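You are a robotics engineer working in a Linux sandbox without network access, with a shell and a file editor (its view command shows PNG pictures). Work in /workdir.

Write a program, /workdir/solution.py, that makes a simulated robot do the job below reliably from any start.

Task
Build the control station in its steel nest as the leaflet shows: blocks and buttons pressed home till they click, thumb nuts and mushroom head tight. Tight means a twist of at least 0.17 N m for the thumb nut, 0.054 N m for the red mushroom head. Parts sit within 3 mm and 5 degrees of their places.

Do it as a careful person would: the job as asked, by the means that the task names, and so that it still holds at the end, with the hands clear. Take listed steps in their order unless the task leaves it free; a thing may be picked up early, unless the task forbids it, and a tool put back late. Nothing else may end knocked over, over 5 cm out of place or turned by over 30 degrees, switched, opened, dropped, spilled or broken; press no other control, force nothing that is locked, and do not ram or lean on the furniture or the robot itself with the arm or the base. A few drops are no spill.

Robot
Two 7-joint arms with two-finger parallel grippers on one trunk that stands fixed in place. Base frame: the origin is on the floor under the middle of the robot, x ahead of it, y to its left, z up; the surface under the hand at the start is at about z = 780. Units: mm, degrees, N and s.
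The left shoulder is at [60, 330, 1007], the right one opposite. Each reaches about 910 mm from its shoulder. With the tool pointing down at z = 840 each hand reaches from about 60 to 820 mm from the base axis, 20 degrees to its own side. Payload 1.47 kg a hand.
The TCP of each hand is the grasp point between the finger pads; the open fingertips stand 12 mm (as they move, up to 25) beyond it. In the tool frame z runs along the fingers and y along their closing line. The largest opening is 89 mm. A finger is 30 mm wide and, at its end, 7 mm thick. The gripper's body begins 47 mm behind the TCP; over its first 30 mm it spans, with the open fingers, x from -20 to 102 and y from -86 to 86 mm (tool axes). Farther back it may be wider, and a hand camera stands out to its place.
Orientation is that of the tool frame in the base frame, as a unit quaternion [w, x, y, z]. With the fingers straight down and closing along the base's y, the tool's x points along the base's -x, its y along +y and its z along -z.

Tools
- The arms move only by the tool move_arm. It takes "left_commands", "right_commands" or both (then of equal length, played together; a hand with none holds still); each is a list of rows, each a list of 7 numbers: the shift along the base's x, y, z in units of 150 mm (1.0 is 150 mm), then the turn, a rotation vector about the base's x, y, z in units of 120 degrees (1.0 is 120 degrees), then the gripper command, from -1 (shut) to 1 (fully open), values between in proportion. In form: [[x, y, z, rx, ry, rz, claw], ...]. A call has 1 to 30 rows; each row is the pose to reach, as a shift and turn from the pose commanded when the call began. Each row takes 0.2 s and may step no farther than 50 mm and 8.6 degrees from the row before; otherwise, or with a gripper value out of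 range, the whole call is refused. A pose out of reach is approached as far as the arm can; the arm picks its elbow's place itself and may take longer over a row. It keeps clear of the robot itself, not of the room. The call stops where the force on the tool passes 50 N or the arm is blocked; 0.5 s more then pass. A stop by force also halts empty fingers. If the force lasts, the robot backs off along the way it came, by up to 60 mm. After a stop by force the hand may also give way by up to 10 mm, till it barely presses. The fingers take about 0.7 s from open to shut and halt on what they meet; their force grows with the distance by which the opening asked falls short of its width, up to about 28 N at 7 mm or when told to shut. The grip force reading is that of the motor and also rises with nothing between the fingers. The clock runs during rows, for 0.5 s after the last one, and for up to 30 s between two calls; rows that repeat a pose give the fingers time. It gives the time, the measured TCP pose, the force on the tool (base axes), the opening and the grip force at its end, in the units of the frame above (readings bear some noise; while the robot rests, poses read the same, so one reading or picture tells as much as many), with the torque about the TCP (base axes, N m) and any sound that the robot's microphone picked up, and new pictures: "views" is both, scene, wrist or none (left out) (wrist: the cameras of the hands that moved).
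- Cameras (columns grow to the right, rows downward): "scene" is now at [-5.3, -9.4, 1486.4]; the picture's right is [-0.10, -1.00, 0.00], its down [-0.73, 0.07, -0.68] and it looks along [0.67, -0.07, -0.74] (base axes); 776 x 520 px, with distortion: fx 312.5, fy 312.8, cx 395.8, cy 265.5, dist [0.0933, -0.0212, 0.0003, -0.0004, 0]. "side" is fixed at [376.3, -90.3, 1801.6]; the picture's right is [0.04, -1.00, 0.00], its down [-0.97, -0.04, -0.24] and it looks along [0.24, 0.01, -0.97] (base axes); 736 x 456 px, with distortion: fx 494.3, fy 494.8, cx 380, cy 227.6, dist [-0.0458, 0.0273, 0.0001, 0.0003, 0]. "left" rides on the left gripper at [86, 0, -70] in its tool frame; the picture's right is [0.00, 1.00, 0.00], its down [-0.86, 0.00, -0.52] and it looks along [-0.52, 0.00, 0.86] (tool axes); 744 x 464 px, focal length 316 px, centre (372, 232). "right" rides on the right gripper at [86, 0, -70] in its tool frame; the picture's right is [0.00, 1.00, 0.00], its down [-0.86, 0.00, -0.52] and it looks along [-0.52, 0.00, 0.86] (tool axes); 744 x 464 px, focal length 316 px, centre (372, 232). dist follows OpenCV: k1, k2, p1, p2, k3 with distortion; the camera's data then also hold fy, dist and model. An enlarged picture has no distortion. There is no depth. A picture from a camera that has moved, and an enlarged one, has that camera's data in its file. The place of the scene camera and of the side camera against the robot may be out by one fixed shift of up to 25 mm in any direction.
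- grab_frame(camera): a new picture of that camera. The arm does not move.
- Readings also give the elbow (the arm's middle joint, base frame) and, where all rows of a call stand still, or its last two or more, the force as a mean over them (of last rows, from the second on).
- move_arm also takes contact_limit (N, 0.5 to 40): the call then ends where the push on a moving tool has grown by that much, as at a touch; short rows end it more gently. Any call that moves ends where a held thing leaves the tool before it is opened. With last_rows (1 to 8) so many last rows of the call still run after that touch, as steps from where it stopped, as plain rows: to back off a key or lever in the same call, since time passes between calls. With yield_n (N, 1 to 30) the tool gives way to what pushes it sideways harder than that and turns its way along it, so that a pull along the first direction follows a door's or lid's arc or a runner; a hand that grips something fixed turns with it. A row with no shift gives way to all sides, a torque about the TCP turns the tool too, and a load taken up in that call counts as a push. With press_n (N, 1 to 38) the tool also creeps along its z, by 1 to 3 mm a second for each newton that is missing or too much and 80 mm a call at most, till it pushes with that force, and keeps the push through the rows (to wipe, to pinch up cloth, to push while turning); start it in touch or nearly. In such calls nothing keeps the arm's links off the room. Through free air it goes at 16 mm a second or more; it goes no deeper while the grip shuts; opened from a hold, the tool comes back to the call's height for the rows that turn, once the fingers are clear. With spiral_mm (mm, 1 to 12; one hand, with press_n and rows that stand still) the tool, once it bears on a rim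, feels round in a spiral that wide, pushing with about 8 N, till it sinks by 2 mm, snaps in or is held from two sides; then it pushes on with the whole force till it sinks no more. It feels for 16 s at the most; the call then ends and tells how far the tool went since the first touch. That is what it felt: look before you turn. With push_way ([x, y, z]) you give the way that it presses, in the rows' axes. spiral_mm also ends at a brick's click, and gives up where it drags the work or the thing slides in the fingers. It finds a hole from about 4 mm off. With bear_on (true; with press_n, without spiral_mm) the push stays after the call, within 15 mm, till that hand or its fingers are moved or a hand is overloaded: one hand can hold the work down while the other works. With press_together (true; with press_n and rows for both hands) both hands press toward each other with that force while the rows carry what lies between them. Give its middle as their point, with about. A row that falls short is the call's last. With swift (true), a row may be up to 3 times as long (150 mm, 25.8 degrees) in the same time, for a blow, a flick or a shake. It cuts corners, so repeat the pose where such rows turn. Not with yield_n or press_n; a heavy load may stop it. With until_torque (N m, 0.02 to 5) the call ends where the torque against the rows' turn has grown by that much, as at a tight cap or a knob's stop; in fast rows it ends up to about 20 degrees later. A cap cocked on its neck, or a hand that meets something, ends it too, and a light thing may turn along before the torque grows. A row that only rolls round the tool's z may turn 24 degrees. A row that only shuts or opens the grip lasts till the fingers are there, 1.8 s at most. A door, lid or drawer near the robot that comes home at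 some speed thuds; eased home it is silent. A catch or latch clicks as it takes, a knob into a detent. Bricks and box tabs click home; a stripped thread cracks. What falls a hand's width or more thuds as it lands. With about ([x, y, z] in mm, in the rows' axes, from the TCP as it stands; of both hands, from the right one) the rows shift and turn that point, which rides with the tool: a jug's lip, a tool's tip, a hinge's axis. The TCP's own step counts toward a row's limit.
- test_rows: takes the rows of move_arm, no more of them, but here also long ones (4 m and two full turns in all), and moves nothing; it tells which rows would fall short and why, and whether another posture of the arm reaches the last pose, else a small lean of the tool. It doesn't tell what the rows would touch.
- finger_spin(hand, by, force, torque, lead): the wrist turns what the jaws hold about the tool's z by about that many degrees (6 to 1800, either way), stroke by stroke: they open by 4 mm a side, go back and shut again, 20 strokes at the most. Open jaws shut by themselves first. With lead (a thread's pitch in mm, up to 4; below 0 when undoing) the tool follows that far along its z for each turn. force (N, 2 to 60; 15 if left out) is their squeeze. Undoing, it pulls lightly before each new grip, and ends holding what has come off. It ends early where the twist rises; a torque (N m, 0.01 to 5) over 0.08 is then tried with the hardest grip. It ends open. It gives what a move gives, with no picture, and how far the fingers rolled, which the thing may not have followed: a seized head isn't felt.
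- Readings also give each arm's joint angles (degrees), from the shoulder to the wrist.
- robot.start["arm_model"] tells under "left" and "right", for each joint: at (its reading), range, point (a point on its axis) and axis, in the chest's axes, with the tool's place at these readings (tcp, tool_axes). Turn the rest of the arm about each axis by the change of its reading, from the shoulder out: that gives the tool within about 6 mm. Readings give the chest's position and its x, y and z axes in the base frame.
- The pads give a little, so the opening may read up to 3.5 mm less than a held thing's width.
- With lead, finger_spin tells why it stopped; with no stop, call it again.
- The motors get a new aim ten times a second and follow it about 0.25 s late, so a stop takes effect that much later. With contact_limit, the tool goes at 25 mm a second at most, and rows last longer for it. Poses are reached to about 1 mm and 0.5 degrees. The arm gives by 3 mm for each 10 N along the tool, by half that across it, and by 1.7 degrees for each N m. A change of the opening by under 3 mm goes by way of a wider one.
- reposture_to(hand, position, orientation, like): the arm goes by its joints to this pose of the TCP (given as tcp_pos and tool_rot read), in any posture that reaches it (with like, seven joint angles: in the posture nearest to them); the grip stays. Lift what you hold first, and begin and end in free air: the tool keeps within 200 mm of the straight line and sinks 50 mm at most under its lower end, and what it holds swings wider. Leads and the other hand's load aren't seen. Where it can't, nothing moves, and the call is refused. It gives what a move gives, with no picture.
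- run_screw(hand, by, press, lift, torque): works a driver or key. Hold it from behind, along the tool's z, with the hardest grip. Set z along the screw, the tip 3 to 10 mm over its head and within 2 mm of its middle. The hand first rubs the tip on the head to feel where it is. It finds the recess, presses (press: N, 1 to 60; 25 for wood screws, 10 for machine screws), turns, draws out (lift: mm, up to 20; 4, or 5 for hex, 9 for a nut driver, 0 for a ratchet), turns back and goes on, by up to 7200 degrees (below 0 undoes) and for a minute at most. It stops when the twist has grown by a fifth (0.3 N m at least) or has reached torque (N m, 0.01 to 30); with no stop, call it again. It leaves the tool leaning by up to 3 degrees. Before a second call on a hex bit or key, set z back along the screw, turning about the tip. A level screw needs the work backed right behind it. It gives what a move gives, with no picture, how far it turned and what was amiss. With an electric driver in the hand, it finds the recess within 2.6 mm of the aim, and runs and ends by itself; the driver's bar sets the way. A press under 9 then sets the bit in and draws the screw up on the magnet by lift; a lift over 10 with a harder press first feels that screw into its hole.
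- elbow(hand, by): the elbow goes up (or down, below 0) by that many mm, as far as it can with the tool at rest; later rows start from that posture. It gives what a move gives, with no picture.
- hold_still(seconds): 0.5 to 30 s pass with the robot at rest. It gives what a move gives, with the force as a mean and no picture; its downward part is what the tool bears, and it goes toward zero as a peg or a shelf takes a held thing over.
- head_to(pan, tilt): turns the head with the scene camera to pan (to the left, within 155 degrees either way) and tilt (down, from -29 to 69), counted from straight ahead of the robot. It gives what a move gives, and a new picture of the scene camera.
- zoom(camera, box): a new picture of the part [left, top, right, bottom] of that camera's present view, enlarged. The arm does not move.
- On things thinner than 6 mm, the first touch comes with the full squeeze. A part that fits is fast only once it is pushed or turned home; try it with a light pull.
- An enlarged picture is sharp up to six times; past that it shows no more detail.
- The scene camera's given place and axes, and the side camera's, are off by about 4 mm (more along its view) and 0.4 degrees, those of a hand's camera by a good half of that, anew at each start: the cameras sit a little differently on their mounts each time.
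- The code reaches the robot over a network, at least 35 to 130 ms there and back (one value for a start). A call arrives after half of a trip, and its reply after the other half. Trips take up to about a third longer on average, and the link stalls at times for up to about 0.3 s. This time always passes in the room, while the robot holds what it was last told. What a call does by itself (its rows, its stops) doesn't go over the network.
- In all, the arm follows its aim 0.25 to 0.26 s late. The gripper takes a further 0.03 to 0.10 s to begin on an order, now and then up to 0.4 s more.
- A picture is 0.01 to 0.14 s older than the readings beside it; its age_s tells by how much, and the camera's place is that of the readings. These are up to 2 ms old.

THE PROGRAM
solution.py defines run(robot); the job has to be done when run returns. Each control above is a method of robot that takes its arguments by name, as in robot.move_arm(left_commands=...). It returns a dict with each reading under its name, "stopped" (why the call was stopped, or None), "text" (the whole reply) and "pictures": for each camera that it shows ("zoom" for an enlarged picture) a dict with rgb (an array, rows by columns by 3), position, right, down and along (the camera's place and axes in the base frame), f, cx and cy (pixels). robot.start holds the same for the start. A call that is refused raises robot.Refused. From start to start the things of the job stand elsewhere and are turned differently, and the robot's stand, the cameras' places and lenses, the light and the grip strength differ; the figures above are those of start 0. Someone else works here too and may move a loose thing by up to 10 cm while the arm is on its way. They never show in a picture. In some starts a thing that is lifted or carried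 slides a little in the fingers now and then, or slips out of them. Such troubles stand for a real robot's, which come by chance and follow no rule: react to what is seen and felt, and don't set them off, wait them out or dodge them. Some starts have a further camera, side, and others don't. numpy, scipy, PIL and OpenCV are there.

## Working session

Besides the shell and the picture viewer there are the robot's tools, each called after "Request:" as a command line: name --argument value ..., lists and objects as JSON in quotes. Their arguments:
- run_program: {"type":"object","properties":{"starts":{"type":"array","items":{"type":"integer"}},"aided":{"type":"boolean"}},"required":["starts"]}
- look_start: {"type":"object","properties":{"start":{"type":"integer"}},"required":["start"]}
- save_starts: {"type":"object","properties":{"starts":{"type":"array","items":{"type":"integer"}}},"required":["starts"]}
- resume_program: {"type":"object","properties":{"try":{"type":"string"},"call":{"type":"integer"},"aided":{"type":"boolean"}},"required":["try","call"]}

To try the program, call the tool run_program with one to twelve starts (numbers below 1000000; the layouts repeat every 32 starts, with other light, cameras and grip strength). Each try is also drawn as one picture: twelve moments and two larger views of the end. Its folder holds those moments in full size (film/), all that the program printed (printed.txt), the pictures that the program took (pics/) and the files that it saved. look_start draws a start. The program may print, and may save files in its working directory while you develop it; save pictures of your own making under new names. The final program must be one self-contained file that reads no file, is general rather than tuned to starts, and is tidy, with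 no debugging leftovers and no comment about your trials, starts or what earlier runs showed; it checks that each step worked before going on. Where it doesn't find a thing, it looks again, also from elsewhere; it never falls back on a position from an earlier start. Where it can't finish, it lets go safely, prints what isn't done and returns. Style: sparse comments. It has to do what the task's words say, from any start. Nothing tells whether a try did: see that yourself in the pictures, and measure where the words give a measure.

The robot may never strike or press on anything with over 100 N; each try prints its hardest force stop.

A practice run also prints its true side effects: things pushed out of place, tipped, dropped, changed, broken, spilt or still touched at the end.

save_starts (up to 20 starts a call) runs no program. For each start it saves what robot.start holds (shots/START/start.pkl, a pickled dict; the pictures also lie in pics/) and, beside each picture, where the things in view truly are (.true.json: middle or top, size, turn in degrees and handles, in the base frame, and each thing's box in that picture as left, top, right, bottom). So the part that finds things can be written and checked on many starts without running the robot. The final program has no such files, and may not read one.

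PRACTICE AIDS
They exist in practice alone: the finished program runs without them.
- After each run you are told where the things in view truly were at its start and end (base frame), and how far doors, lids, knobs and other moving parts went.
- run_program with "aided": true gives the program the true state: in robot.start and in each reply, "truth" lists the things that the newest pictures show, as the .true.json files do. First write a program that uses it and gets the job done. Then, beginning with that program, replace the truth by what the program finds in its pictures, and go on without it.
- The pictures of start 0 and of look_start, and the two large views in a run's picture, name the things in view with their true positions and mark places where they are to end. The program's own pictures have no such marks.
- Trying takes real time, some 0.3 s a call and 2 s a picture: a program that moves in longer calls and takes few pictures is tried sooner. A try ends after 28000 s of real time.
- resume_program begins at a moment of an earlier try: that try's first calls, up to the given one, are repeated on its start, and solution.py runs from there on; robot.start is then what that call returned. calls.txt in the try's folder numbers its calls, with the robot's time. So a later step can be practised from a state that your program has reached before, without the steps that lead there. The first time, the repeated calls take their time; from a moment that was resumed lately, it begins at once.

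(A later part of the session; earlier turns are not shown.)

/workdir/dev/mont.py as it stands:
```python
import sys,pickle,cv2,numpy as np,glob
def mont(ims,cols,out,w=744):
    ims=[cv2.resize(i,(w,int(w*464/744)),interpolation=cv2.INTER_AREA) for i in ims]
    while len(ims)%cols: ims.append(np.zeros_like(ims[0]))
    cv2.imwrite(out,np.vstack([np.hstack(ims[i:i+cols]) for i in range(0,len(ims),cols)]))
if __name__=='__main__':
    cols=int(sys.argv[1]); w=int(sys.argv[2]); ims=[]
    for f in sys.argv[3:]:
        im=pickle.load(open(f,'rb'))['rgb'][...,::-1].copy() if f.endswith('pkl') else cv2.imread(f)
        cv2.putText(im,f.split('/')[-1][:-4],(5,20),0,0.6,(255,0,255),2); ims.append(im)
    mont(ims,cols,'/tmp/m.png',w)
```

View /tmp/m1.png

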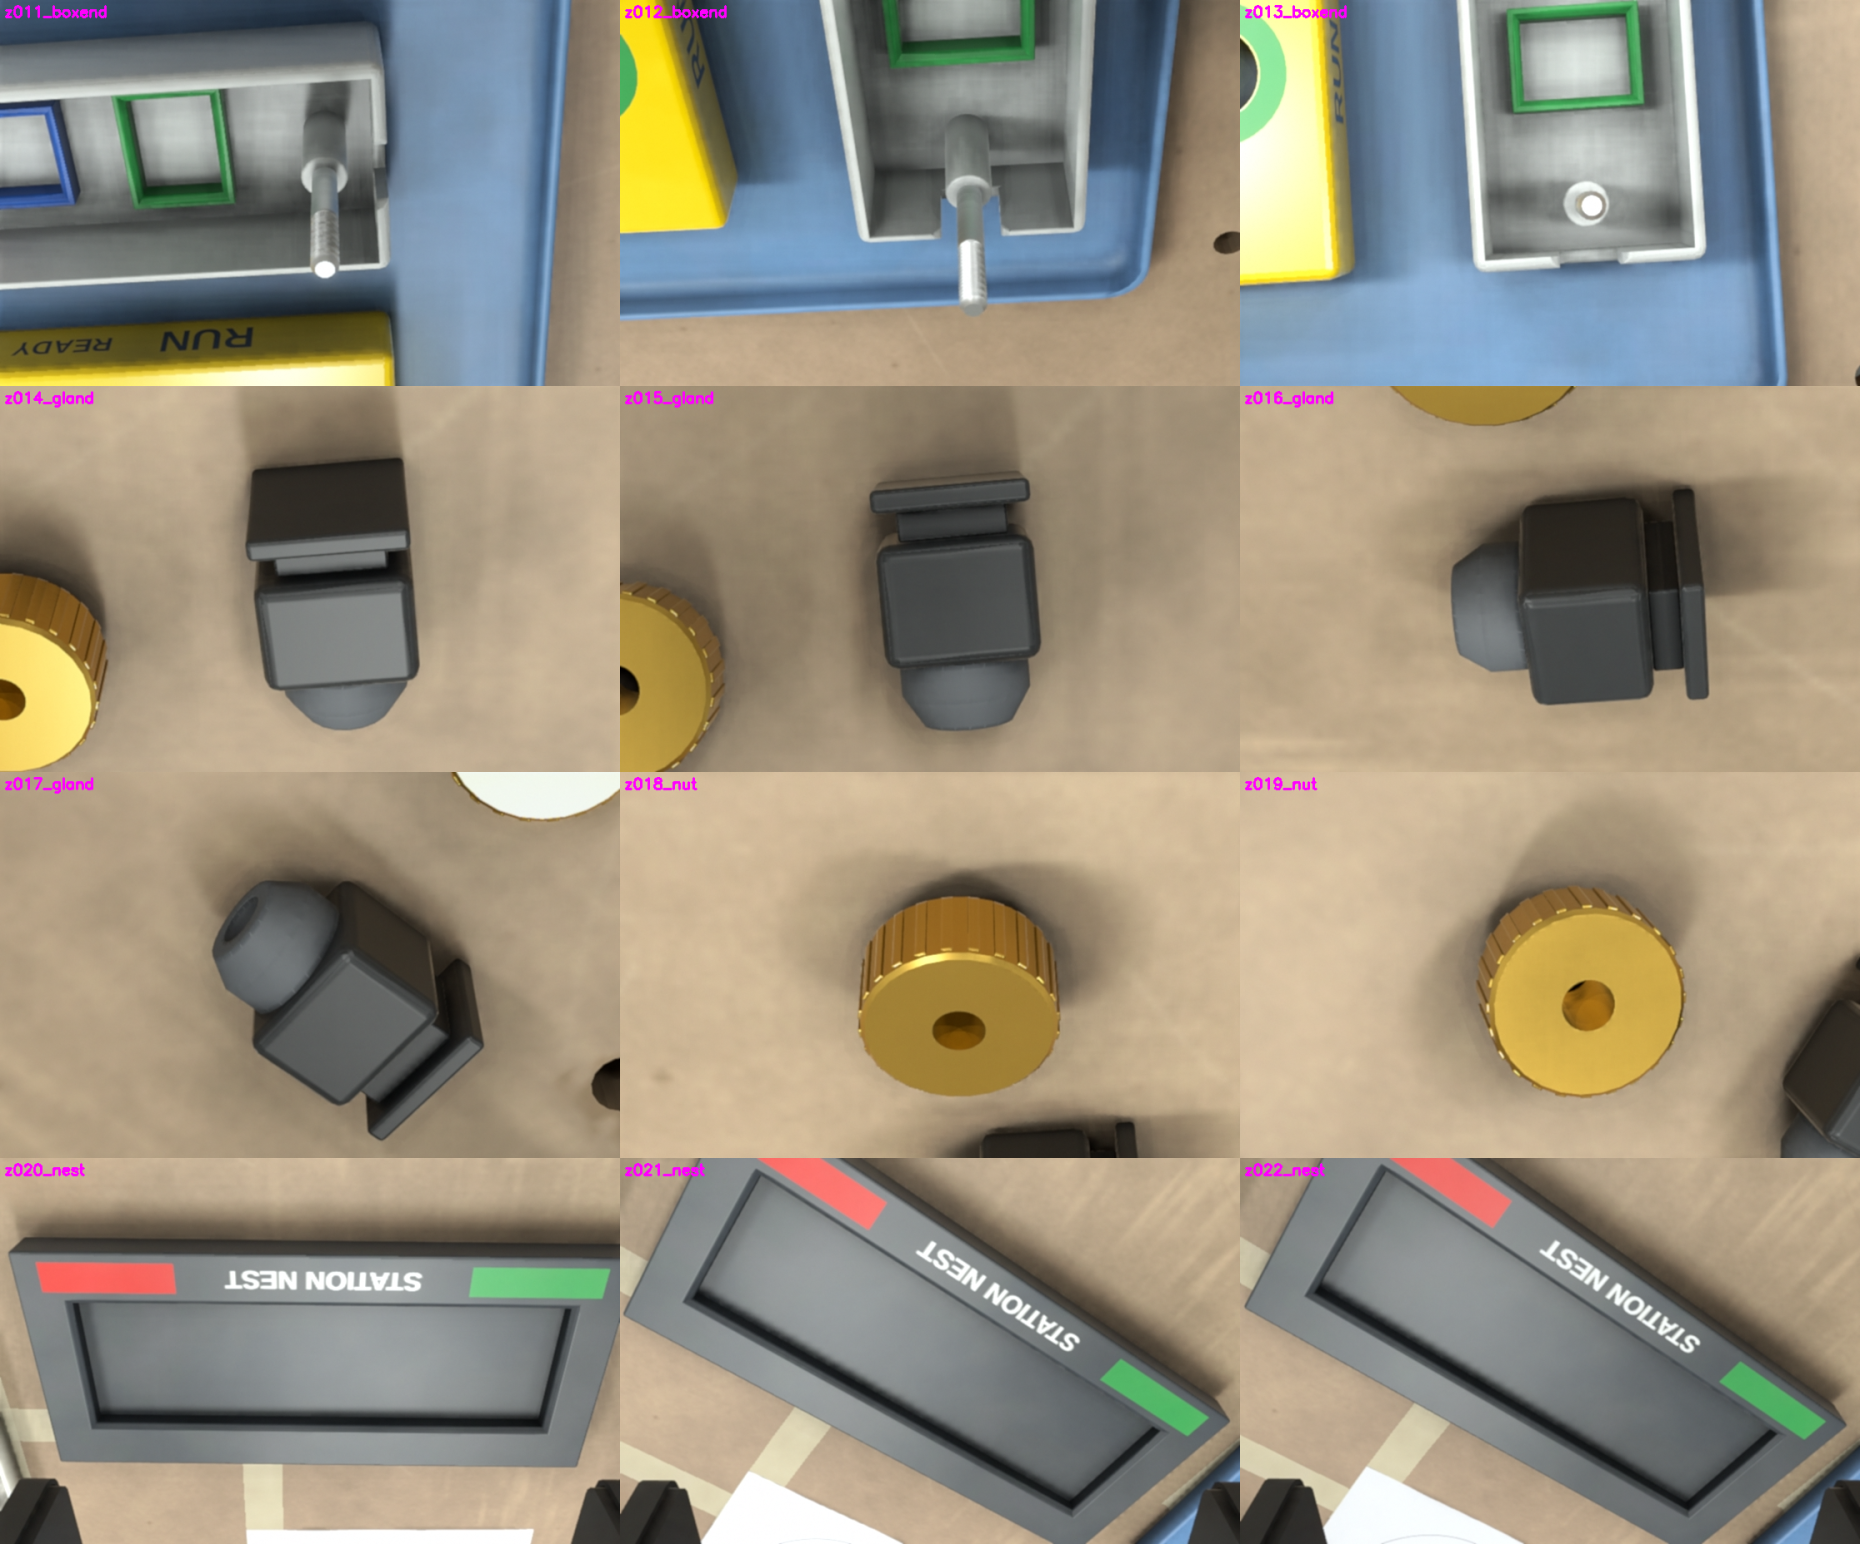

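View /tmp/m.png

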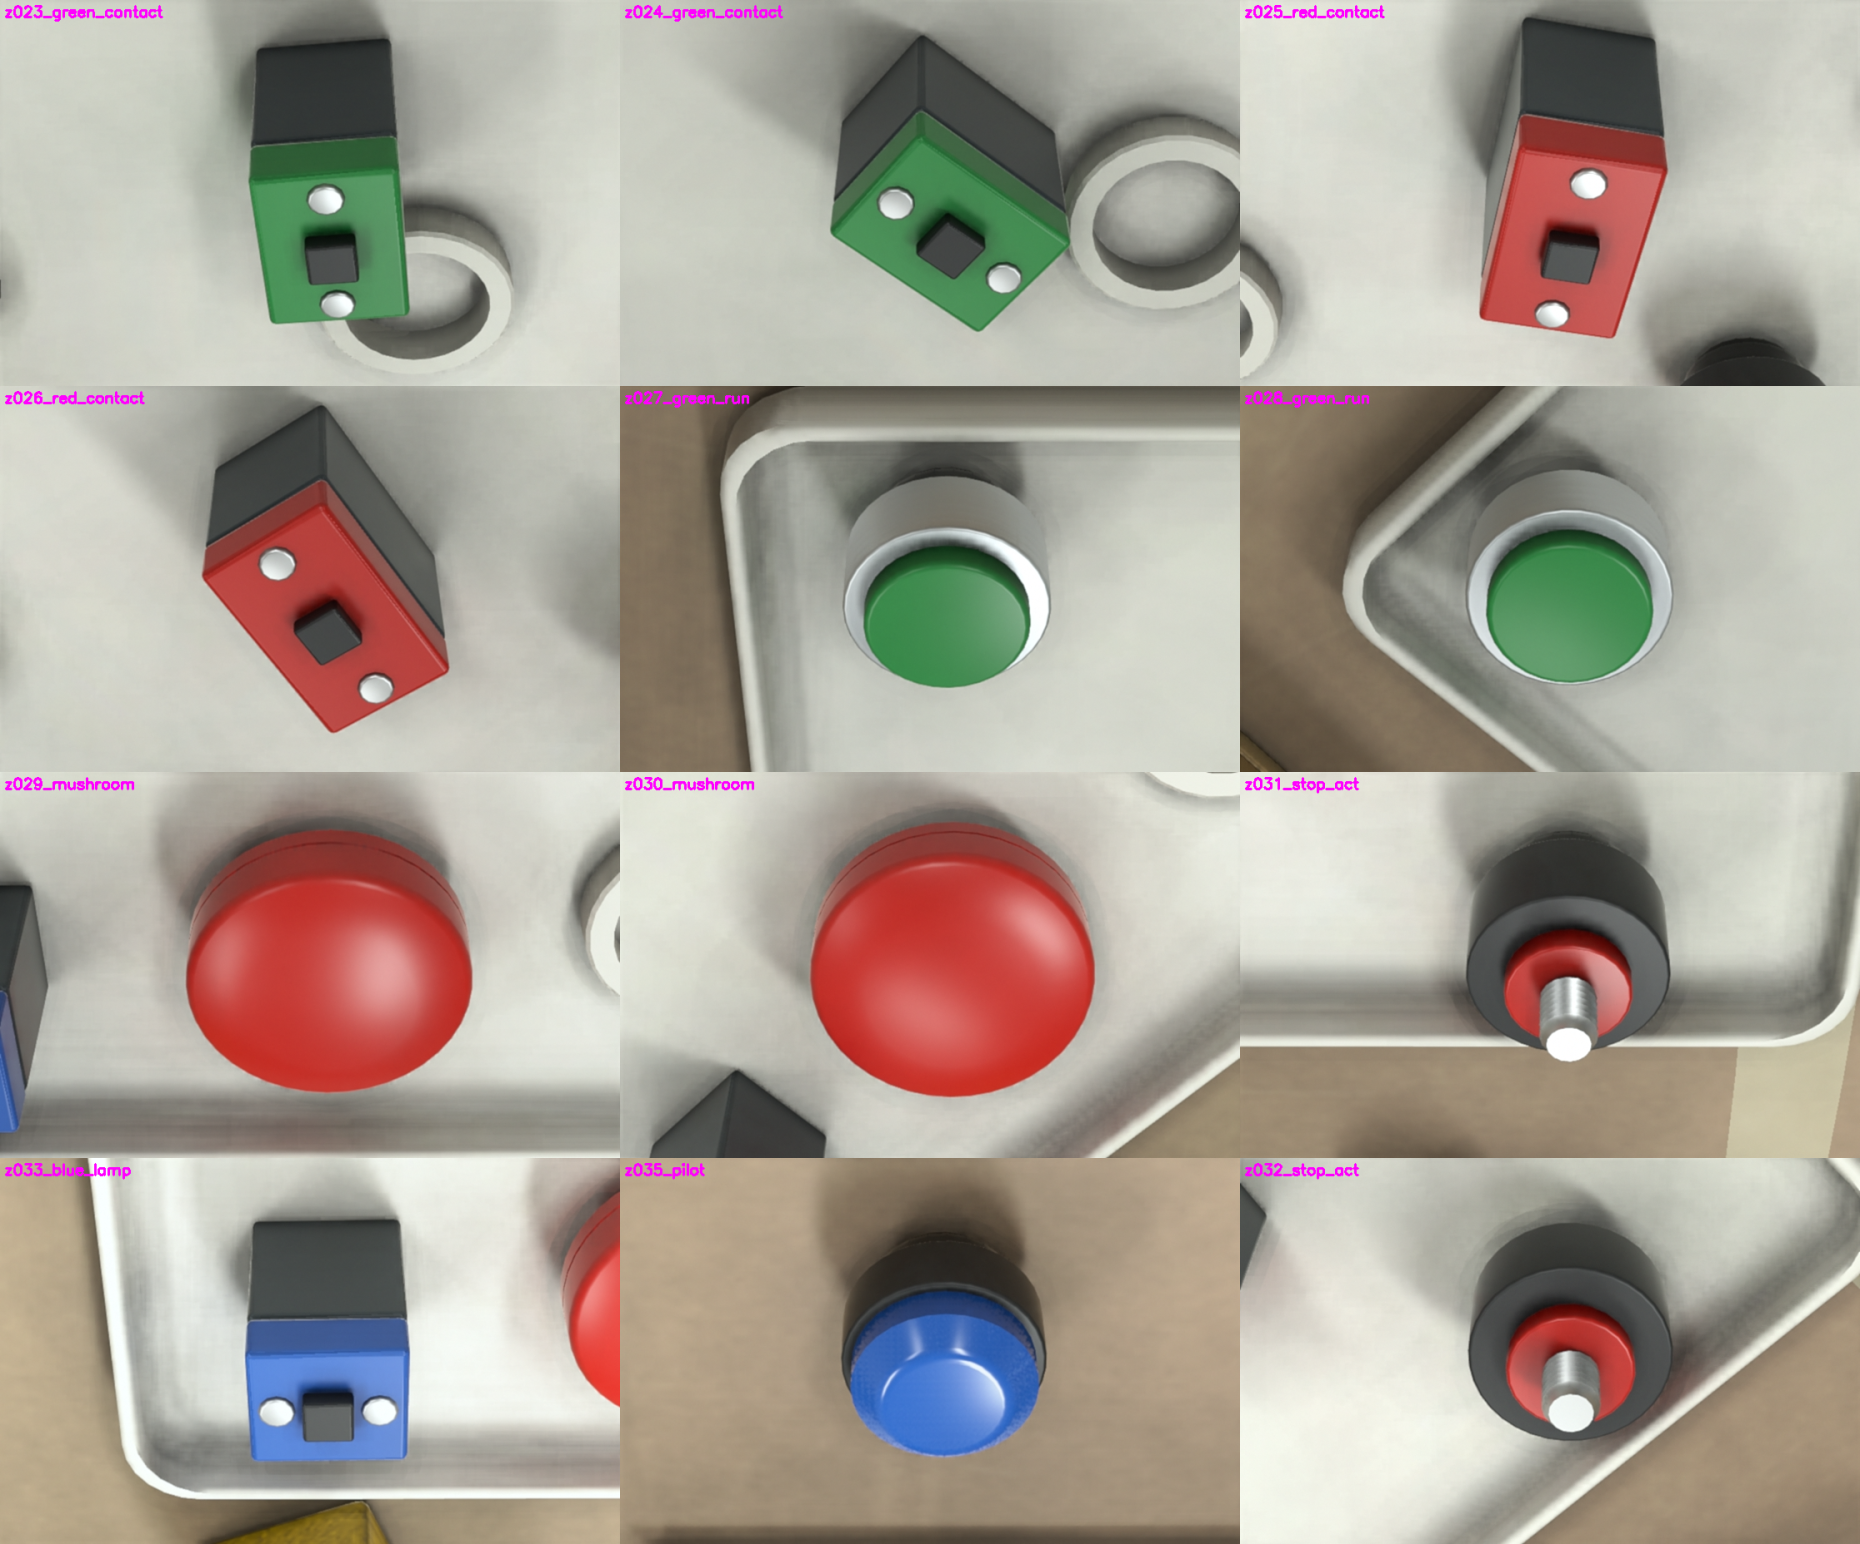

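```bash
cd /workdir/dev; cat > tri.py <<'E'
import pickle,numpy as np,glob,sys
from scipy.spatial.transform import Rotation as Rot
def L(n,run='003_start0'): return pickle.load(open(glob.glob(f'/workdir/runs/{run}/z{n:03d}*.pkl')[0],'rb'))
def ray(p,u,v):
    d=p['right']*(u-p['cx'])/p['f']+p['down']*(v-p['cy'])/p['f']+p['along']; return p['position'],d/np.linalg.norm(d)
def tri(obs):
    M=np.zeros((3,3));b=np.zeros(3)
    for n,u,v in obs:
        o,d=ray(L(n),u,v); Q=np.eye(3)-np.outer(d,d); M+=Q;b+=Q@o
    return np.linalg.solve(M,b)
def loc(P,c,yaw): return (Rot.from_euler('z',-yaw,degrees=True).apply(P-np.array(c))).round(1)
def onz(n,u,v,z):
    o,d=ray(L(n),u,v); return o+d*(z-o[2])/d[2]
if __name__=='__main__':
    c=[578,258,784]
    for nm,obs in dict(stud_r=[(1,91,322),(2,826-744,264),(6,1434-744,1215-928)],stud_g=[(1,689,290),(2,1434-744,226),(6,838-744,1249-928)],
        post_r=[(1,128,248),(2,877-744,259),(6,1392-744,1144-928)],
        c1=[(1,62,174),(2,821-744,176),(3,108,495-464)],c2=[(1,709,136),(2,1428-744,135),(3,598,853-464)],
        s1=[(2,968-744,311),(4,1052-744,503-464),(3,235,572-464)],s2=[(2,1047-744,306),(3,287,628-464)],
        s3=[(2,1086-744,201),(1,340,169)],s4=[(2,1166-744,198),(1,424,165)],s5=[(2,1091-744,289),(1,345,246)],s6=[(2,1299-744,284),(1,553,243)]).items():
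        print(nm,loc(tri(obs),c,-86))
    k=744/620
    for nm,(u,v) in dict(a=(38,1263),b=(174,1264),c=(176,1294),d=(473,1268),e=(610,1270),f=(470,1297),g=(66,1301),h=(577,1307),i=(92,1427),j=(549,1432),k=(10,1252),l=(60,1460),m=(578,1466)).items():
        print(nm,loc(onz(20,u*k,(v-1158)*k,798),[690,-20,780],-91))
    c=[543,-26,780]
    for nm,(u,v) in dict(a=(871,492),b=(1028,479),c=(1029,500),d=(877,542),e=(1032,530),f=(1040,655),g=(888,668)).items():
        print('gl',nm,loc(onz(15,(u-620)*k,(v-386)*k,800),c,5))
    for nm,(u,v,z) in dict(a=(897,514,797),b=(1006,507,797),c=(1008,530,797),d=(901,675,790),e=(1030,680,790),f=(922,726,790),g=(1012,720,790)).items():
        print('gl',nm,loc(onz(15,(u-620)*k,(v-386)*k,z),c,5))
    for nm,(u,v) in dict(h1=(186,442),h2=(616,424),r0=(238,437),r1=(335,436),r2=(257,436),r3=(318,436),b=(399,431),g=(512,427)).items():
        print('cover',nm,loc(onz(1,u,v,806),[668,264,784],-86))
    print(L(1)['f'],L(1)['cx'],L(1)['cy'],L(15)['f'],L(15)['cx'],L(15)['cy'])
E
python3 tri.py
```

```text
stud_r [76.7  1.8 70.4]
stud_g [-78.7   1.2  70.7]
post_r [76.   1.6 33.9]
c1 [ 84.4 -14.5  54.8]
c2 [-96.8 -25.   30.8]
s1 [50.8 19.   7.3]
s2 [24.  21.1  3.1]
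s3 [  9.2 -11.3  12.6]
s4 [-17.1 -10.5  11.8]
s5 [ 9.8 17.5 12.4]
s6 [-58.6  20.5  13.1]
a [100.4 -42.4  18. ]
b [ 50.8 -42.5  18. ]
c [ 51.3 -30.3  18. ]
d [-58.9 -41.9  18. ]
e [-109.6  -41.5   18. ]
f [-59.5 -30.1  18. ]
g [ 93.1 -27.   18. ]
h [-100.9  -26.2   18. ]
i [93.5 32.9 18. ]
j [-102.6   33.9   18. ]
k [109.6 -46.6  18. ]
l [110.7  51.3  18. ]
m [-119.5   53.    18. ]
gl a [-12.   -6.9  20. ]
gl b [-12.   12.5  20. ]
gl c [-9.4 12.4 20. ]
gl d [-5.8 -6.7 20. ]
gl e [-5.6 12.5 20. ]
gl f [10.  12.3 20. ]
gl g [10.1 -6.7 20. ]
gl a [-8.8 -4.  17. ]
gl b [-8.5  9.7 17. ]
gl c [-5.6  9.7 17. ]
gl d [12.9 -5.6 10. ]
gl e [15.  11.3 10. ]
gl f [20.  -3.4 10. ]
gl g [20.2  8.5 10. ]
cover h1 [76.1  3.7 22. ]
cover h2 [-84.3   5.3  22. ]
cover r0 [56.2  2.5 22. ]
cover r1 [19.9  4.4 22. ]
cover r2 [49.   2.5 22. ]
cover r3 [26.2  4.  22. ]
cover b [-4.1  3.5 22. ]
cover g [-46.    4.3  22. ]
797.5 370.7 234.5 1811.5 374.9 234.9
```

```bash
cd /workdir/dev; cat > geo0.py <<'E'
import numpy as np, cv2
from scipy.spatial.transform import Rotation
from scipy.ndimage import map_coordinates
def rot(v): return Rotation.from_rotvec(v,degrees=True).as_matrix()
def rz(a): return rot([0,0,a])
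class View:
    def __init__(s,pic,mount=None):
        s.p0=np.array(pic['position'],float); A=np.array([pic['right'],pic['down'],pic['along']],float).T
        u,_,vt=np.linalg.svd(A); s.A0=u@vt; s.f=pic['f']; s.c=np.array([pic['cx'],pic['cy']]); s.rgb=pic['rgb']
        s.img=cv2.GaussianBlur(np.sqrt(s.rgb.astype(np.float32)/255),(0,0),1.0); s.set(np.zeros(6) if mount is None else mount)
    def set(s,m): s.p=s.p0+s.A0@m[:3]; s.A=s.A0@rot(m[3:6]); s.ff=s.f*(1+(m[6]/100 if len(m)>6 else 0)); s.cc=s.c+(m[7:9] if len(m)>7 else 0)
    def proj(s,P):
        v=(P-s.p)@s.A; return s.cc+s.ff*v[...,:2]/v[...,2:]
    def sample(s,uv):
        return cv2.remap(s.img,uv[...,0].astype(np.float32),uv[...,1].astype(np.float32),cv2.INTER_LINEAR,borderMode=cv2.BORDER_REPLICATE)
class Model:
    def __init__(s): s.P=[];s.T=[];s.solids=[];s.cones=[]
    def line(s,a,b,n=8):
        a,b=np.array(a,float),np.array(b,float); t=np.linspace(.1,.9,n)[:,None]; s.P.append(a+t*(b-a)); s.T.append(np.tile((b-a)/np.linalg.norm(b-a),(n,1)))
    def rect(s,x0,x1,y0,y1,z,n=8):
        c=[(x0,y0,z),(x1,y0,z),(x1,y1,z),(x0,y1,z)]
        for i in range(4): s.line(c[i],c[i-1],n)
    def circle(s,x,y,z,r,n=24,F=np.eye(3)):
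        a=np.arange(n)*2*np.pi/n; s.P.append(np.c_[x+r*np.cos(a),y+r*np.sin(a),z+0*a]@F.T); s.T.append(np.c_[-np.sin(a),np.cos(a),0*a]@F.T)
    def solid(s,x0,x1,y0,y1,z0,z1): s.solids.append(np.c_[np.r_[np.eye(3),-np.eye(3)],[x1,y1,z1,-x0,-y0,-z0]])
    def box(s,x0,x1,y0,y1,z0,z1,n=8):
        s.solid(x0,x1,y0,y1,z0,z1); s.rect(x0,x1,y0,y1,z0,n); s.rect(x0,x1,y0,y1,z1,n)
        for x in(x0,x1):
            for y in(y0,y1): s.line((x,y,z0),(x,y,z1),n//2)
    def cone(s,x,y,z0,z1,r0,r1=None,F=np.eye(3),rings=(1,1)):
        r1=r0 if r1 is None else r1; a=np.arange(24)*np.pi/12; k=(r0-r1)/(z1-z0); q=np.hypot(1,k)
        N=np.c_[np.cos(a),np.sin(a),k+0*a]/q; d=N@[x,y,z0]+r0*.99/q
        s.solids.append(np.c_[np.r_[N,[[0,0,1],[0,0,-1]]]@F.T,np.r_[d,z1,-z0]])
        if rings[0]: s.circle(x,y,z0,r0,F=F)
        if rings[1]: s.circle(x,y,z1,r1,F=F)
        s.cones.append((x,y,z0,z1,r0,r1,F))
    def edges(s,eye):
        P=list(s.P);T=list(s.T)
        for x,y,z0,z1,r0,r1,F in s.cones:
            e=F.T@eye-[x,y,z0]; c=np.clip((r0+(r1-r0)/(z1-z0)*e[2])/np.hypot(*e[:2]),-1,1)
            for sg in(-1,1):
                a=np.arctan2(e[1],e[0])+sg*np.arccos(c); u=np.array([np.cos(a),np.sin(a),0]); A=np.array([x,y,z0])+r0*u; B=np.array([x,y,z1])+r1*u
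                t=np.linspace(.2,.8,4)[:,None]; P.append((A+t*(B-A))@F.T+(abs(c)==1)*1e3); T.append(np.tile(F@(B-A)/np.linalg.norm(B-A),(4,1)))
        return np.vstack(P),np.vstack(T)
    def visible(s,P,eye):
        D=eye-P; D/=np.linalg.norm(D,axis=1)[:,None]; ok=np.ones(len(P),bool)
        for S in s.solids:
            a=D@S[:,:3].T; b=S[:,3]-.25-P@S[:,:3].T
            with np.errstate(all='ignore'): t=b/a
            ok&=~(np.where(a>0,t,1e9).min(1)>np.maximum(np.where(a<0,t,-1e9).max(1),0))
        return ok
def match(v,P,T,rng):
    uv=v.proj(P); t=v.proj(P+T*.5)-uv; n=np.c_[-t[:,1],t[:,0]]/np.linalg.norm(t,axis=1)[:,None]; t=np.c_[n[:,1],-n[:,0]]
    k=np.arange(-rng-1,rng+2)
    S=sum(v.sample(uv[:,None]+k[None,:,None]*n[:,None]+o*t[:,None]) for o in(-3,-1.5,0,1.5,3))/5
    G=np.linalg.norm(S[:,2:]-S[:,:-2],axis=2); k=k[1:-1]
    pk=(G[:,1:-1]>=G[:,2:])&(G[:,1:-1]>G[:,:-2]); sc=np.where(pk,np.minimum(G[:,1:-1],.12)*np.exp(-.5*(k[1:-1]/(rng*.5))**2),0); j=sc.argmax(1)+1; i=np.arange(len(P))
    a,b,c=G[i,j-1],G[i,j],G[i,j+1]; off=k[j]+.5*(a-c)/np.minimum(a-2*b+c,-1e-6)
    h,w=v.img.shape[:2]; ok=(sc.max(1)>.012)&(uv[:,0]>3)&(uv[:,0]<w-4)&(uv[:,1]>3)&(uv[:,1]<h-4)
    return uv+np.clip(off,-rng,rng)[:,None]*n,n,ok*np.minimum(b/.06,1)
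def draw(v,m,p,R,img=None,k=1):
    img=cv2.resize(v.rgb[...,::-1],None,fx=k,fy=k) if img is None else img
    eye=R.T@(v.p-p); P,T=m.edges(eye); P=P[m.visible(P,eye)]
    for u in v.proj(P@R.T+p):
        if np.abs(u).max()<5000: cv2.circle(img,tuple(((u+.5)*k*16-8).astype(int)),20,(255,0,255),-1,cv2.LINE_AA,4)
    return img
E
cat > dims.py <<'E'
from geo0 import *
from tri import L
import mont,sys
from scipy.optimize import least_squares
FX=np.array([[0,0,1],[1,0,0],[0,1,0.]])
def cover(d):
    m=Model(); m.solid(-95,95,-28,28,0,22)
    for x in(-d['pitch'],0,d['pitch']): m.circle(x,0,22,d['ro'],32); m.circle(x,0,22,d['ri'],32)
    for x in(-d['hx'],d['hx']): m.circle(x,0,22,d['hr'],16)
    return m
def box(d):
    m=Model(); H=d['H']; w=d['w']
    for sy in(-1,1): m.solid(-95,95,*sorted([sy*28,sy*(28-w)]),0,H); m.line((-95,sy*d['W'],H),(95,sy*d['W'],H),20); m.line((-90,sy*(28-w),H),(90,sy*(28-w),H),20)
    for sx in(-1,1):
        m.cone(sx*d['sx'],0,3,d['ph'],d['pr'],rings=(0,1)); m.cone(sx*d['sx'],0,d['ph'],64,d['sr'],rings=(0,0)); m.circle(sx*d['sx'],0,66,d['st'])
        for sy in(-1,1):
            m.line((sx*d['Lh'],sy*9,H),(sx*d['Lh'],sy*26,H));m.line((sx*(95-w),sy*9,H),(sx*(95-w),sy*25,H)); m.solid(*sorted([sx*95,sx*(95-w)]),*sorted([sy*8,sy*28]),0,H)
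            m.line((sx*(95-w),sy*d['slot'],18),(sx*(95-w),sy*d['slot'],H-3))
        m.line((sx*(95-w),-7,d['slz']),(sx*(95-w),7,d['slz']))
    for x,l in((-d['pitch'],27),(0,22),(d['pitch'],32)):
        e=d['e']; m.rect(x-10-e,x+10+e,-l/2-e,l/2+e,d['sh']); m.solid(x-10-e,x+10+e,-l/2-e,l/2+e,0,d['sh']-.5)
    return m
def nest(d):
    m=Model(); m.box(-115,115,-50,50,0,18,12)
    m.rect(d['a'],d['b'],d['c'],d['d'],18); m.rect(-d['b'],-d['a'],d['c'],d['d'],18); m.rect(-d['px'],d['px'],-d['py'],d['py'],18,14)
    return m
def gland(d):
    m=Model(); m.box(-16,d['f'],-10,10,0,20); m.box(d['f'],d['n'],-d['nw'],d['nw'],10-d['nw'],10+d['nw']); m.box(d['n'],d['b'],-10,10,0,20)
    m.cone(0,10,d['b'],d['c'],d['r'],F=FX,rings=(0,0)); m.cone(0,10,d['c'],16,d['r'],d['r2'],F=FX,rings=(0,1)); return m
def nut(d):
    m=Model(); m.cone(0,0,d['z0'],16,d['r']); m.circle(0,0,16,d['h']); return m
def block(l):
    def f(d):
        m=Model(); m.box(-10,10,-l/2,l/2,0,d['b']); m.box(-10,10,-l/2,l/2,d['b'],d['t']); m.box(-d['p'],d['p'],-d['p'],d['p'],d['t'],35,4)
        for s in(-1,1): m.circle(0,s*(l/2-d['s']),d['sz'],d['sr'],12)
        return m
    return f
def run(d):
    m=Model(); m.cone(0,0,0,d['a'],11); m.cone(0,0,d['a'],d['b'],14.5); m.cone(0,0,d['b'],d['t'],d['r']); return m
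def lens(d):
    m=Model(); m.cone(0,0,0,d['a'],11); m.cone(0,0,d['a'],d['b'],14.5); m.cone(0,0,d['b'],d['c'],d['r'],rings=(1,0));m.cone(0,0,d['c'],28.5,d['r'],d['r2']); return m
def stop(d):
    m=Model(); m.cone(0,0,0,d['a'],11); m.cone(0,0,d['a'],d['b'],14.5); m.cone(0,0,d['b'],d['c'],d['r']);m.cone(0,0,d['c'],37,d['r2'],rings=(1,0)); m.circle(0,0,38,d['r3']); return m
def mush(d):
    m=Model(); m.cone(0,0,d['a'],d['b'],20); return m
O=dict(
 cover=(cover,dict(pitch=42,ro=18.5,ri=12,hx=80,hr=3.5),[668,264,784,-86],[1,3,4,5,7,8,9,10],'left'),
 box=(box,dict(H=32,w=3,W=28,Lh=95,sx=80,ph=33,pr=5.5,sr=3,st=2.2,slot=7.5,slz=15,pitch=42,e=3,sh=9),[578,258,784,-86],[1,2,3,4,5,6,11,12,13],'left'),
 nest=(nest,dict(a=55,b=105,c=-45,d=-33,px=97.5,py=30.5),[690,-20,780,-91],[20,21,22],'left'),
 gland=(gland,dict(f=-13.3,n=-9.6,nw=7,b=6.5,c=12,r=8.5,r2=6),[543,-26,780,5],[14,15,16,17],'left'),
 nut=(nut,dict(z0=4,r=12,h=3.2),[554,-70,780,0],[18,19],'left'),
 green=(block(27),dict(b=24,t=32,p=3,s=4.5,sz=33,sr=2.2),[624,-319,784,-85],[23,24],'right'),
 red=(block(32),dict(b=24,t=32,p=3,s=4.5,sz=33,sr=2.2),[692,-241,784,78],[25,26],'right'),
 blue=(block(22),dict(b=24,t=32,p=3,s=4.5,sz=33,sr=2.2),[736,-412,784,-179],[33,34],'right'),
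 run=(run,dict(a=10,b=22,t=25.5,r=11.3),[563,-413,784,0],[27,28],'right'),
 lens=(lens,dict(a=10,b=20,c=24,r=13,r2=8.5),[832,-234,780,0],[35,36],'right'),
 stop=(stop,dict(a=10,b=22,c=26,r=8.7,r2=4,r3=3),[749,-210,784,0],[31,32],'right'),
 mush=(mush,dict(a=6,b=17),[731,-358,784,0],[29,30],'right'))
def solve(names,mount,free_mount,free_dims,rngs,poses,D):
    V={n:View(L(n)) for k in names for n in O[k][3]}
    def unpack(x):
        m=mount+(x[:len(mount)] if free_mount else 0); i=len(mount); out={}
        for k in names:
            q=poses[k]+np.r_[x[i:i+2],0,x[i+2]]; i+=3; d=dict(D[k])
            for a in d: d[a]+=x[i]*free_dims; i+=1
            out[k]=(q,d)
        return m,out
    x=np.zeros(len(mount)+sum(3+len(D[k]) for k in names))
    for rng in rngs:
        m,out=unpack(x); obs=[]
        for v in V.values(): v.set(m)
        for k in names:
            q,d=out[k]; M=O[k][0](d); R=rz(q[3])
            for n in O[k][3]:
                v=V[n]; eye=R.T@(v.p-q[:3]); P,T=M.edges(eye); vis=M.visible(P,eye)
                sc=v.f/np.linalg.norm(eye); u,nn,w=match(v,P@R.T+q[:3],T@R.T,max(3,int(rng*sc))); obs.append((k,n,u,nn,w*vis/sc))
        def res(x):
            m,out=unpack(x); r=[x*.02]
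            for v in V.values(): v.set(m)
            Ms={k:O[k][0](out[k][1]) for k in names}
            for k,n,u,nn,w in obs:
                q=out[k][0]; R=rz(q[3]); P,T=Ms[k].edges(R.T@(V[n].p-q[:3])); r.append((((V[n].proj(P@R.T+q[:3])-u)*nn).sum(1)*w)[w>0])
            return np.concatenate(r)
        s=least_squares(res,x,loss='cauchy',f_scale=rng/4,max_nfev=6,diff_step=None); x=s.x
    print('med res',np.median(abs(s.fun)).round(3))
    m,out=unpack(x)
    for k in names: poses[k],D[k]=out[k]
    return m
def show(items,mount,poses,D,cols=2,w=900):
    ims=[]
    for k,n in items:
        v=View(L(n),mount[O[k][4]]); ims.append(draw(v,O[k][0](D[k]),poses[k][:3],rz(poses[k][3]),k=2))
    mont.mont(ims,cols,'/tmp/m.png',w)
if __name__=='__main__':
    import pickle
    poses={k:np.array(O[k][2],float) for k in O}; D={k:dict(O[k][1]) for k in O}
    ml=solve(['cover'],np.zeros(6),1,0,[8,6,4,3],poses,D); print(ml.round(2))
    ml=solve(['cover'],ml,1,1,[3,2,1],poses,D); print(ml.round(2))
    ml=solve(['cover','box','nest'],ml,1,1,[3,2,1.5,1,.8],poses,D); print(ml.round(2))
    solve(['gland','nut'],ml,0,1,[2,1.5,1,.6],poses,D)
    for k in('cover','box','nest','gland','nut'): print(k,poses[k].round(2),{a:round(float(b),2) for a,b in D[k].items()})
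    pickle.dump((ml,poses,D),open('/tmp/d.pkl','wb'))
    show([('box',1),('box',12),('cover',8),('nest',21),('gland',16),('nut',18)],dict(left=ml),poses,D)
E
time python3 dims.py
```

```text
med res 0.271
[-4.04 -5.6  -1.95 -0.69  0.1   0.05]
med res 0.122
[-0.72 -1.91 -0.21  0.22 -0.72 -0.  ]
med res 0.183
[-1.27 -2.81 -1.55 -0.01 -0.57  0.03]
med res 0.123
cover [668.13 263.7  784.   -86.28] {'pitch': 42.09, 'ro': 18.32, 'ri': 12.03, 'hx': 80.09, 'hr': 3.23}
box [578.32 257.92 784.   -86.36] {'H': 29.8, 'w': 3.04, 'W': 27.39, 'Lh': 94.02, 'sx': 80.11, 'ph': 28.82, 'pr': 5.41, 'sr': 2.95, 'st': 2.02, 'slot': 7.42, 'slz': 13.27, 'pitch': 42.05, 'e': 3.46, 'sh': 10.64}
nest [690.62 -20.21 780.   -91.38] {'a': 55.01, 'b': 105.43, 'c': -46.21, 'd': -33.93, 'px': 97.81, 'py': 30.99}
gland [543.71 -26.21 780.     5.27] {'f': -13.16, 'n': -9.15, 'nw': 6.95, 'b': 6.27, 'c': 11.79, 'r': 8.5, 'r2': 6.09}
nut [554.43 -70.44 780.     5.92] {'z0': 3.96, 'r': 12.38, 'h': 3.32}
real	0m35.354s
user	0m40.837s
sys	0m0.923s
```

View /tmp/m.png

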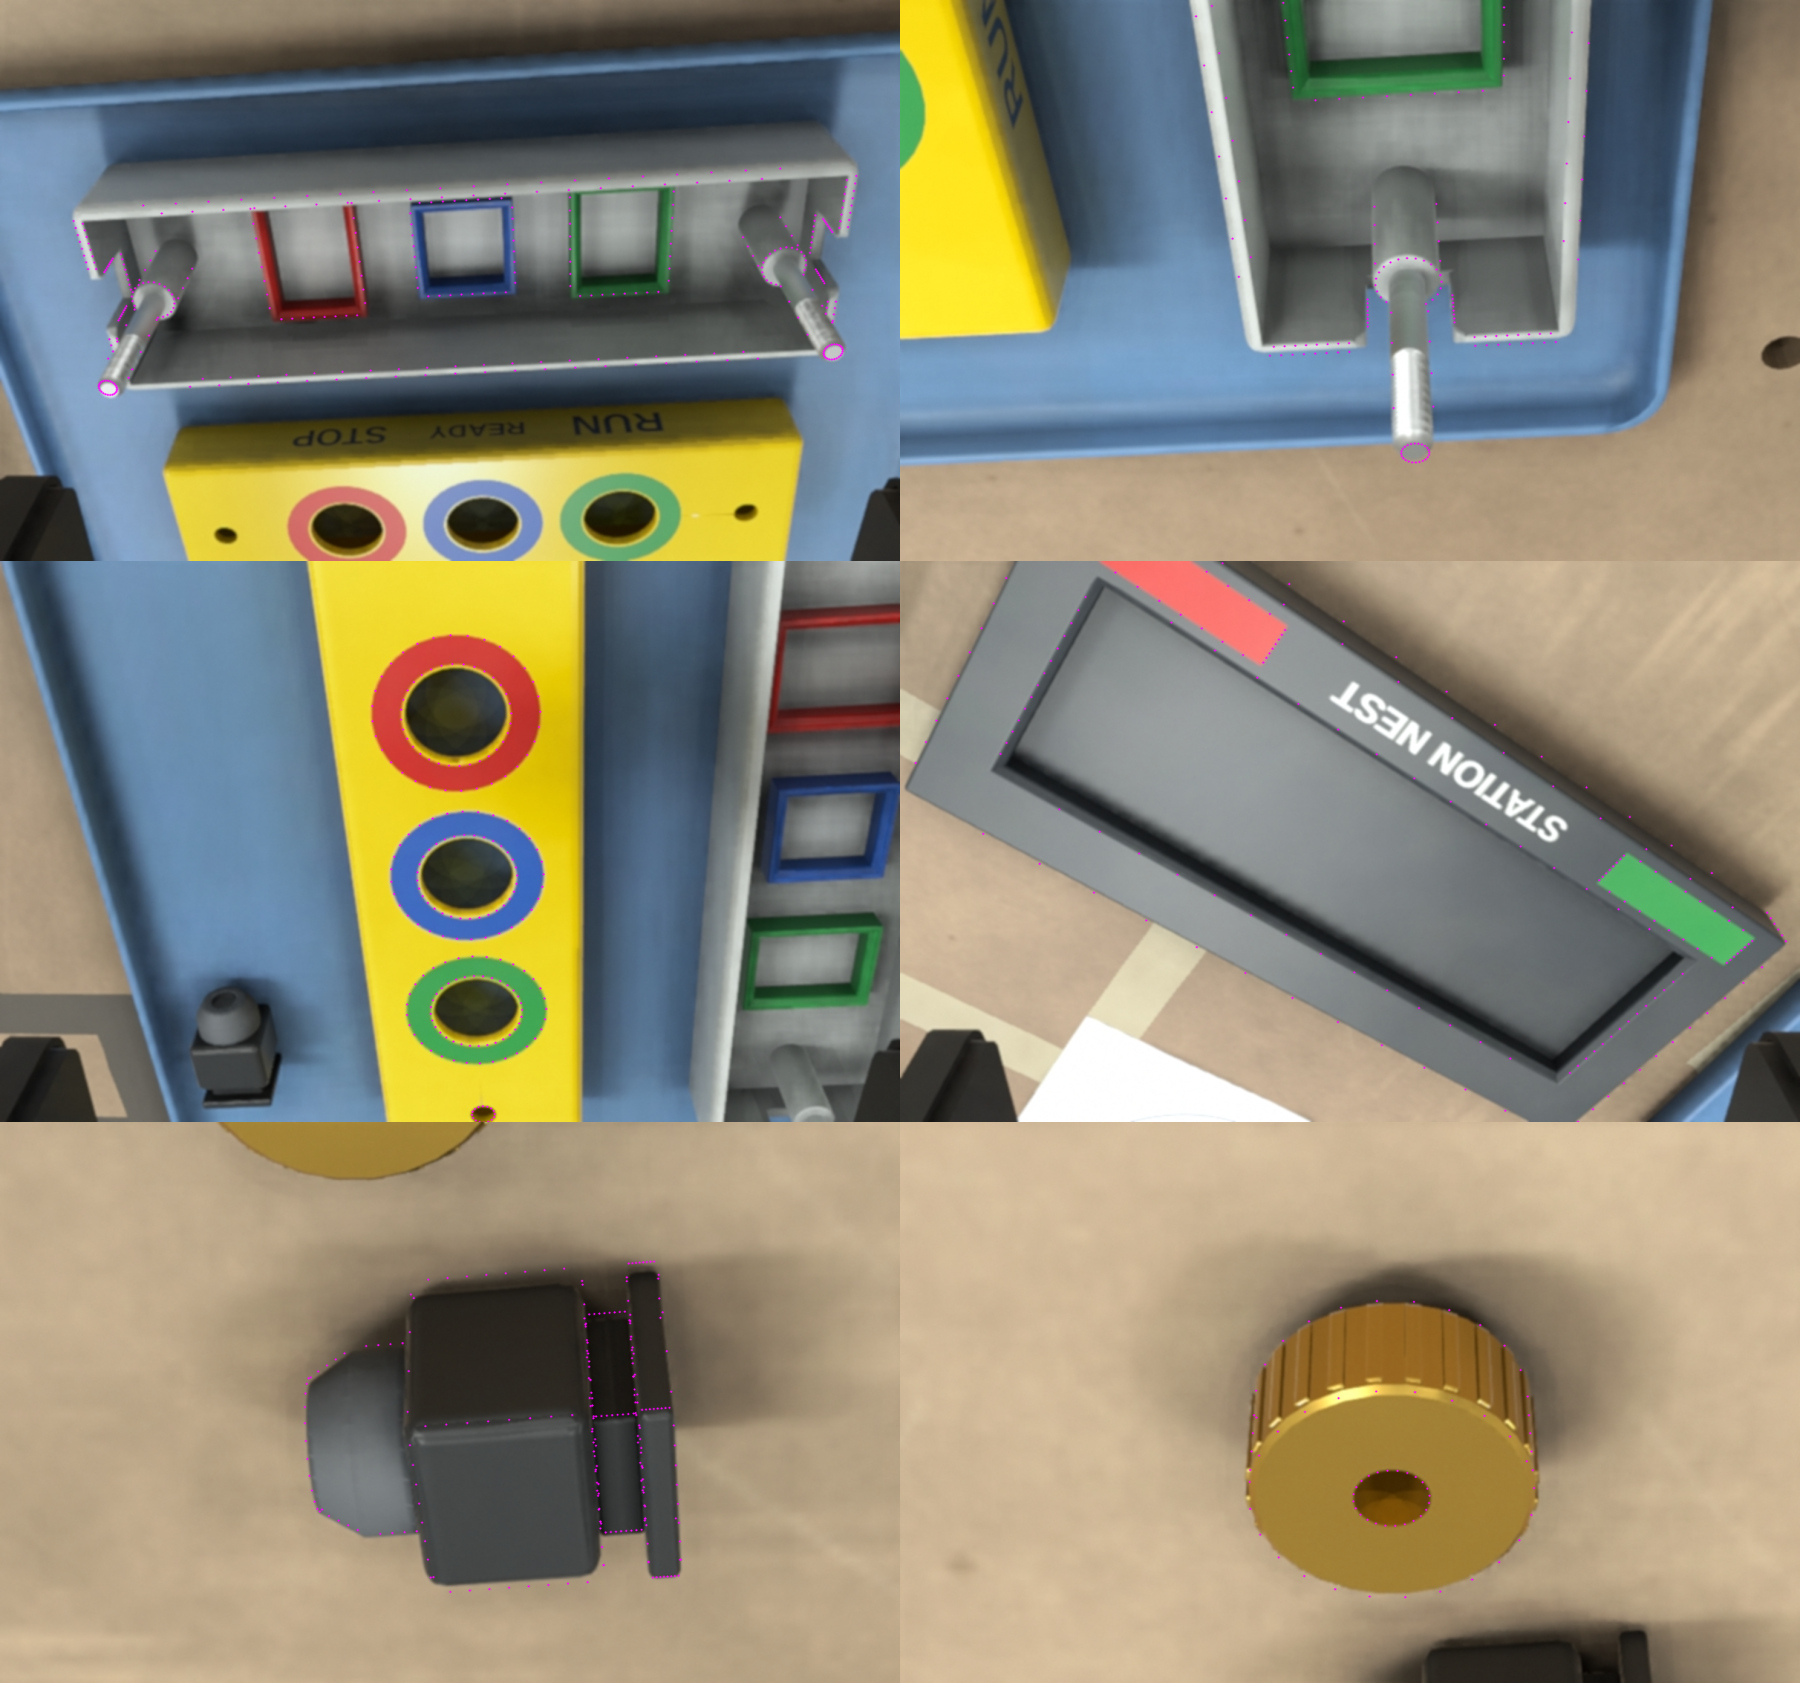

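```bash
cd /workdir/dev; sed -i "s/s.c=np.array(\[pic\['cx'\],pic\['cy'\]\])/s.c=np.array([pic['cx'],pic['cy']])-.5/" geo0.py; cat > dims2.py <<'E'
from dims import *
import pickle
ml,poses,D=pickle.load(open('/tmp/d.pkl','rb'))
mr=solve(['green','red','blue'],np.zeros(6),1,0,[6,5,4,3,2],poses,D); print(mr.round(2))
N=['green','red','blue','run','lens','stop','mush']
solve(N,mr,0,1,[3,2,1.2],poses,D)
mr=solve(N,mr,1,1,[1,.7],poses,D); print(mr.round(2))
for k in N: print(k,poses[k].round(2),{a:round(float(b),2) for a,b in D[k].items()})
show([('green',23),('red',26),('run',27),('lens',35),('stop',31),('mush',29)],dict(right=mr),poses,D,2,800)
E
time python3 dims2.py
```

```text
med res 0.285
[-39.93   5.64   2.46   0.05  10.05 -15.01]
med res 0.187
med res 0.134
[-39.93   5.63   2.46   0.06  10.06 -15.  ]
green [ 624.4  -318.69  784.    -66.01] {'b': 22.85, 't': 31.85, 'p': 3.45, 's': 4.02, 'sz': 32.8, 'sr': 2.29}
red [ 692.92 -240.83  784.     96.23] {'b': 22.17, 't': 31.84, 'p': 3.27, 's': 4.5, 'sz': 33.05, 'sr': 2.2}
blue [ 736.59 -412.67  784.   -161.44] {'b': 24.57, 't': 32.58, 'p': 3.53, 's': 4.36, 'sz': 33.16, 'sr': 2.34}
run [ 5.6368e+02 -4.1278e+02  7.8400e+02  2.0000e-02] {'a': 8.45, 'b': 21.01, 't': 25.75, 'r': 11.68}
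lens [ 832.32 -234.13  780.      0.  ] {'a': 7.41, 'b': 19.32, 'c': 23.67, 'r': 13.45, 'r2': 9.13}
stop [ 7.4992e+02 -2.0953e+02  7.8400e+02 -3.4000e-01] {'a': 6.42, 'b': 22.32, 'c': 26.07, 'r': 9.1, 'r2': 3.99, 'r3': 3.13}
mush [ 7.3157e+02 -3.5719e+02  7.8400e+02 -8.0000e-02] {'a': 5.99, 'b': 18.96}
real	0m28.230s
user	0m31.934s
sys	0m0.487s
```

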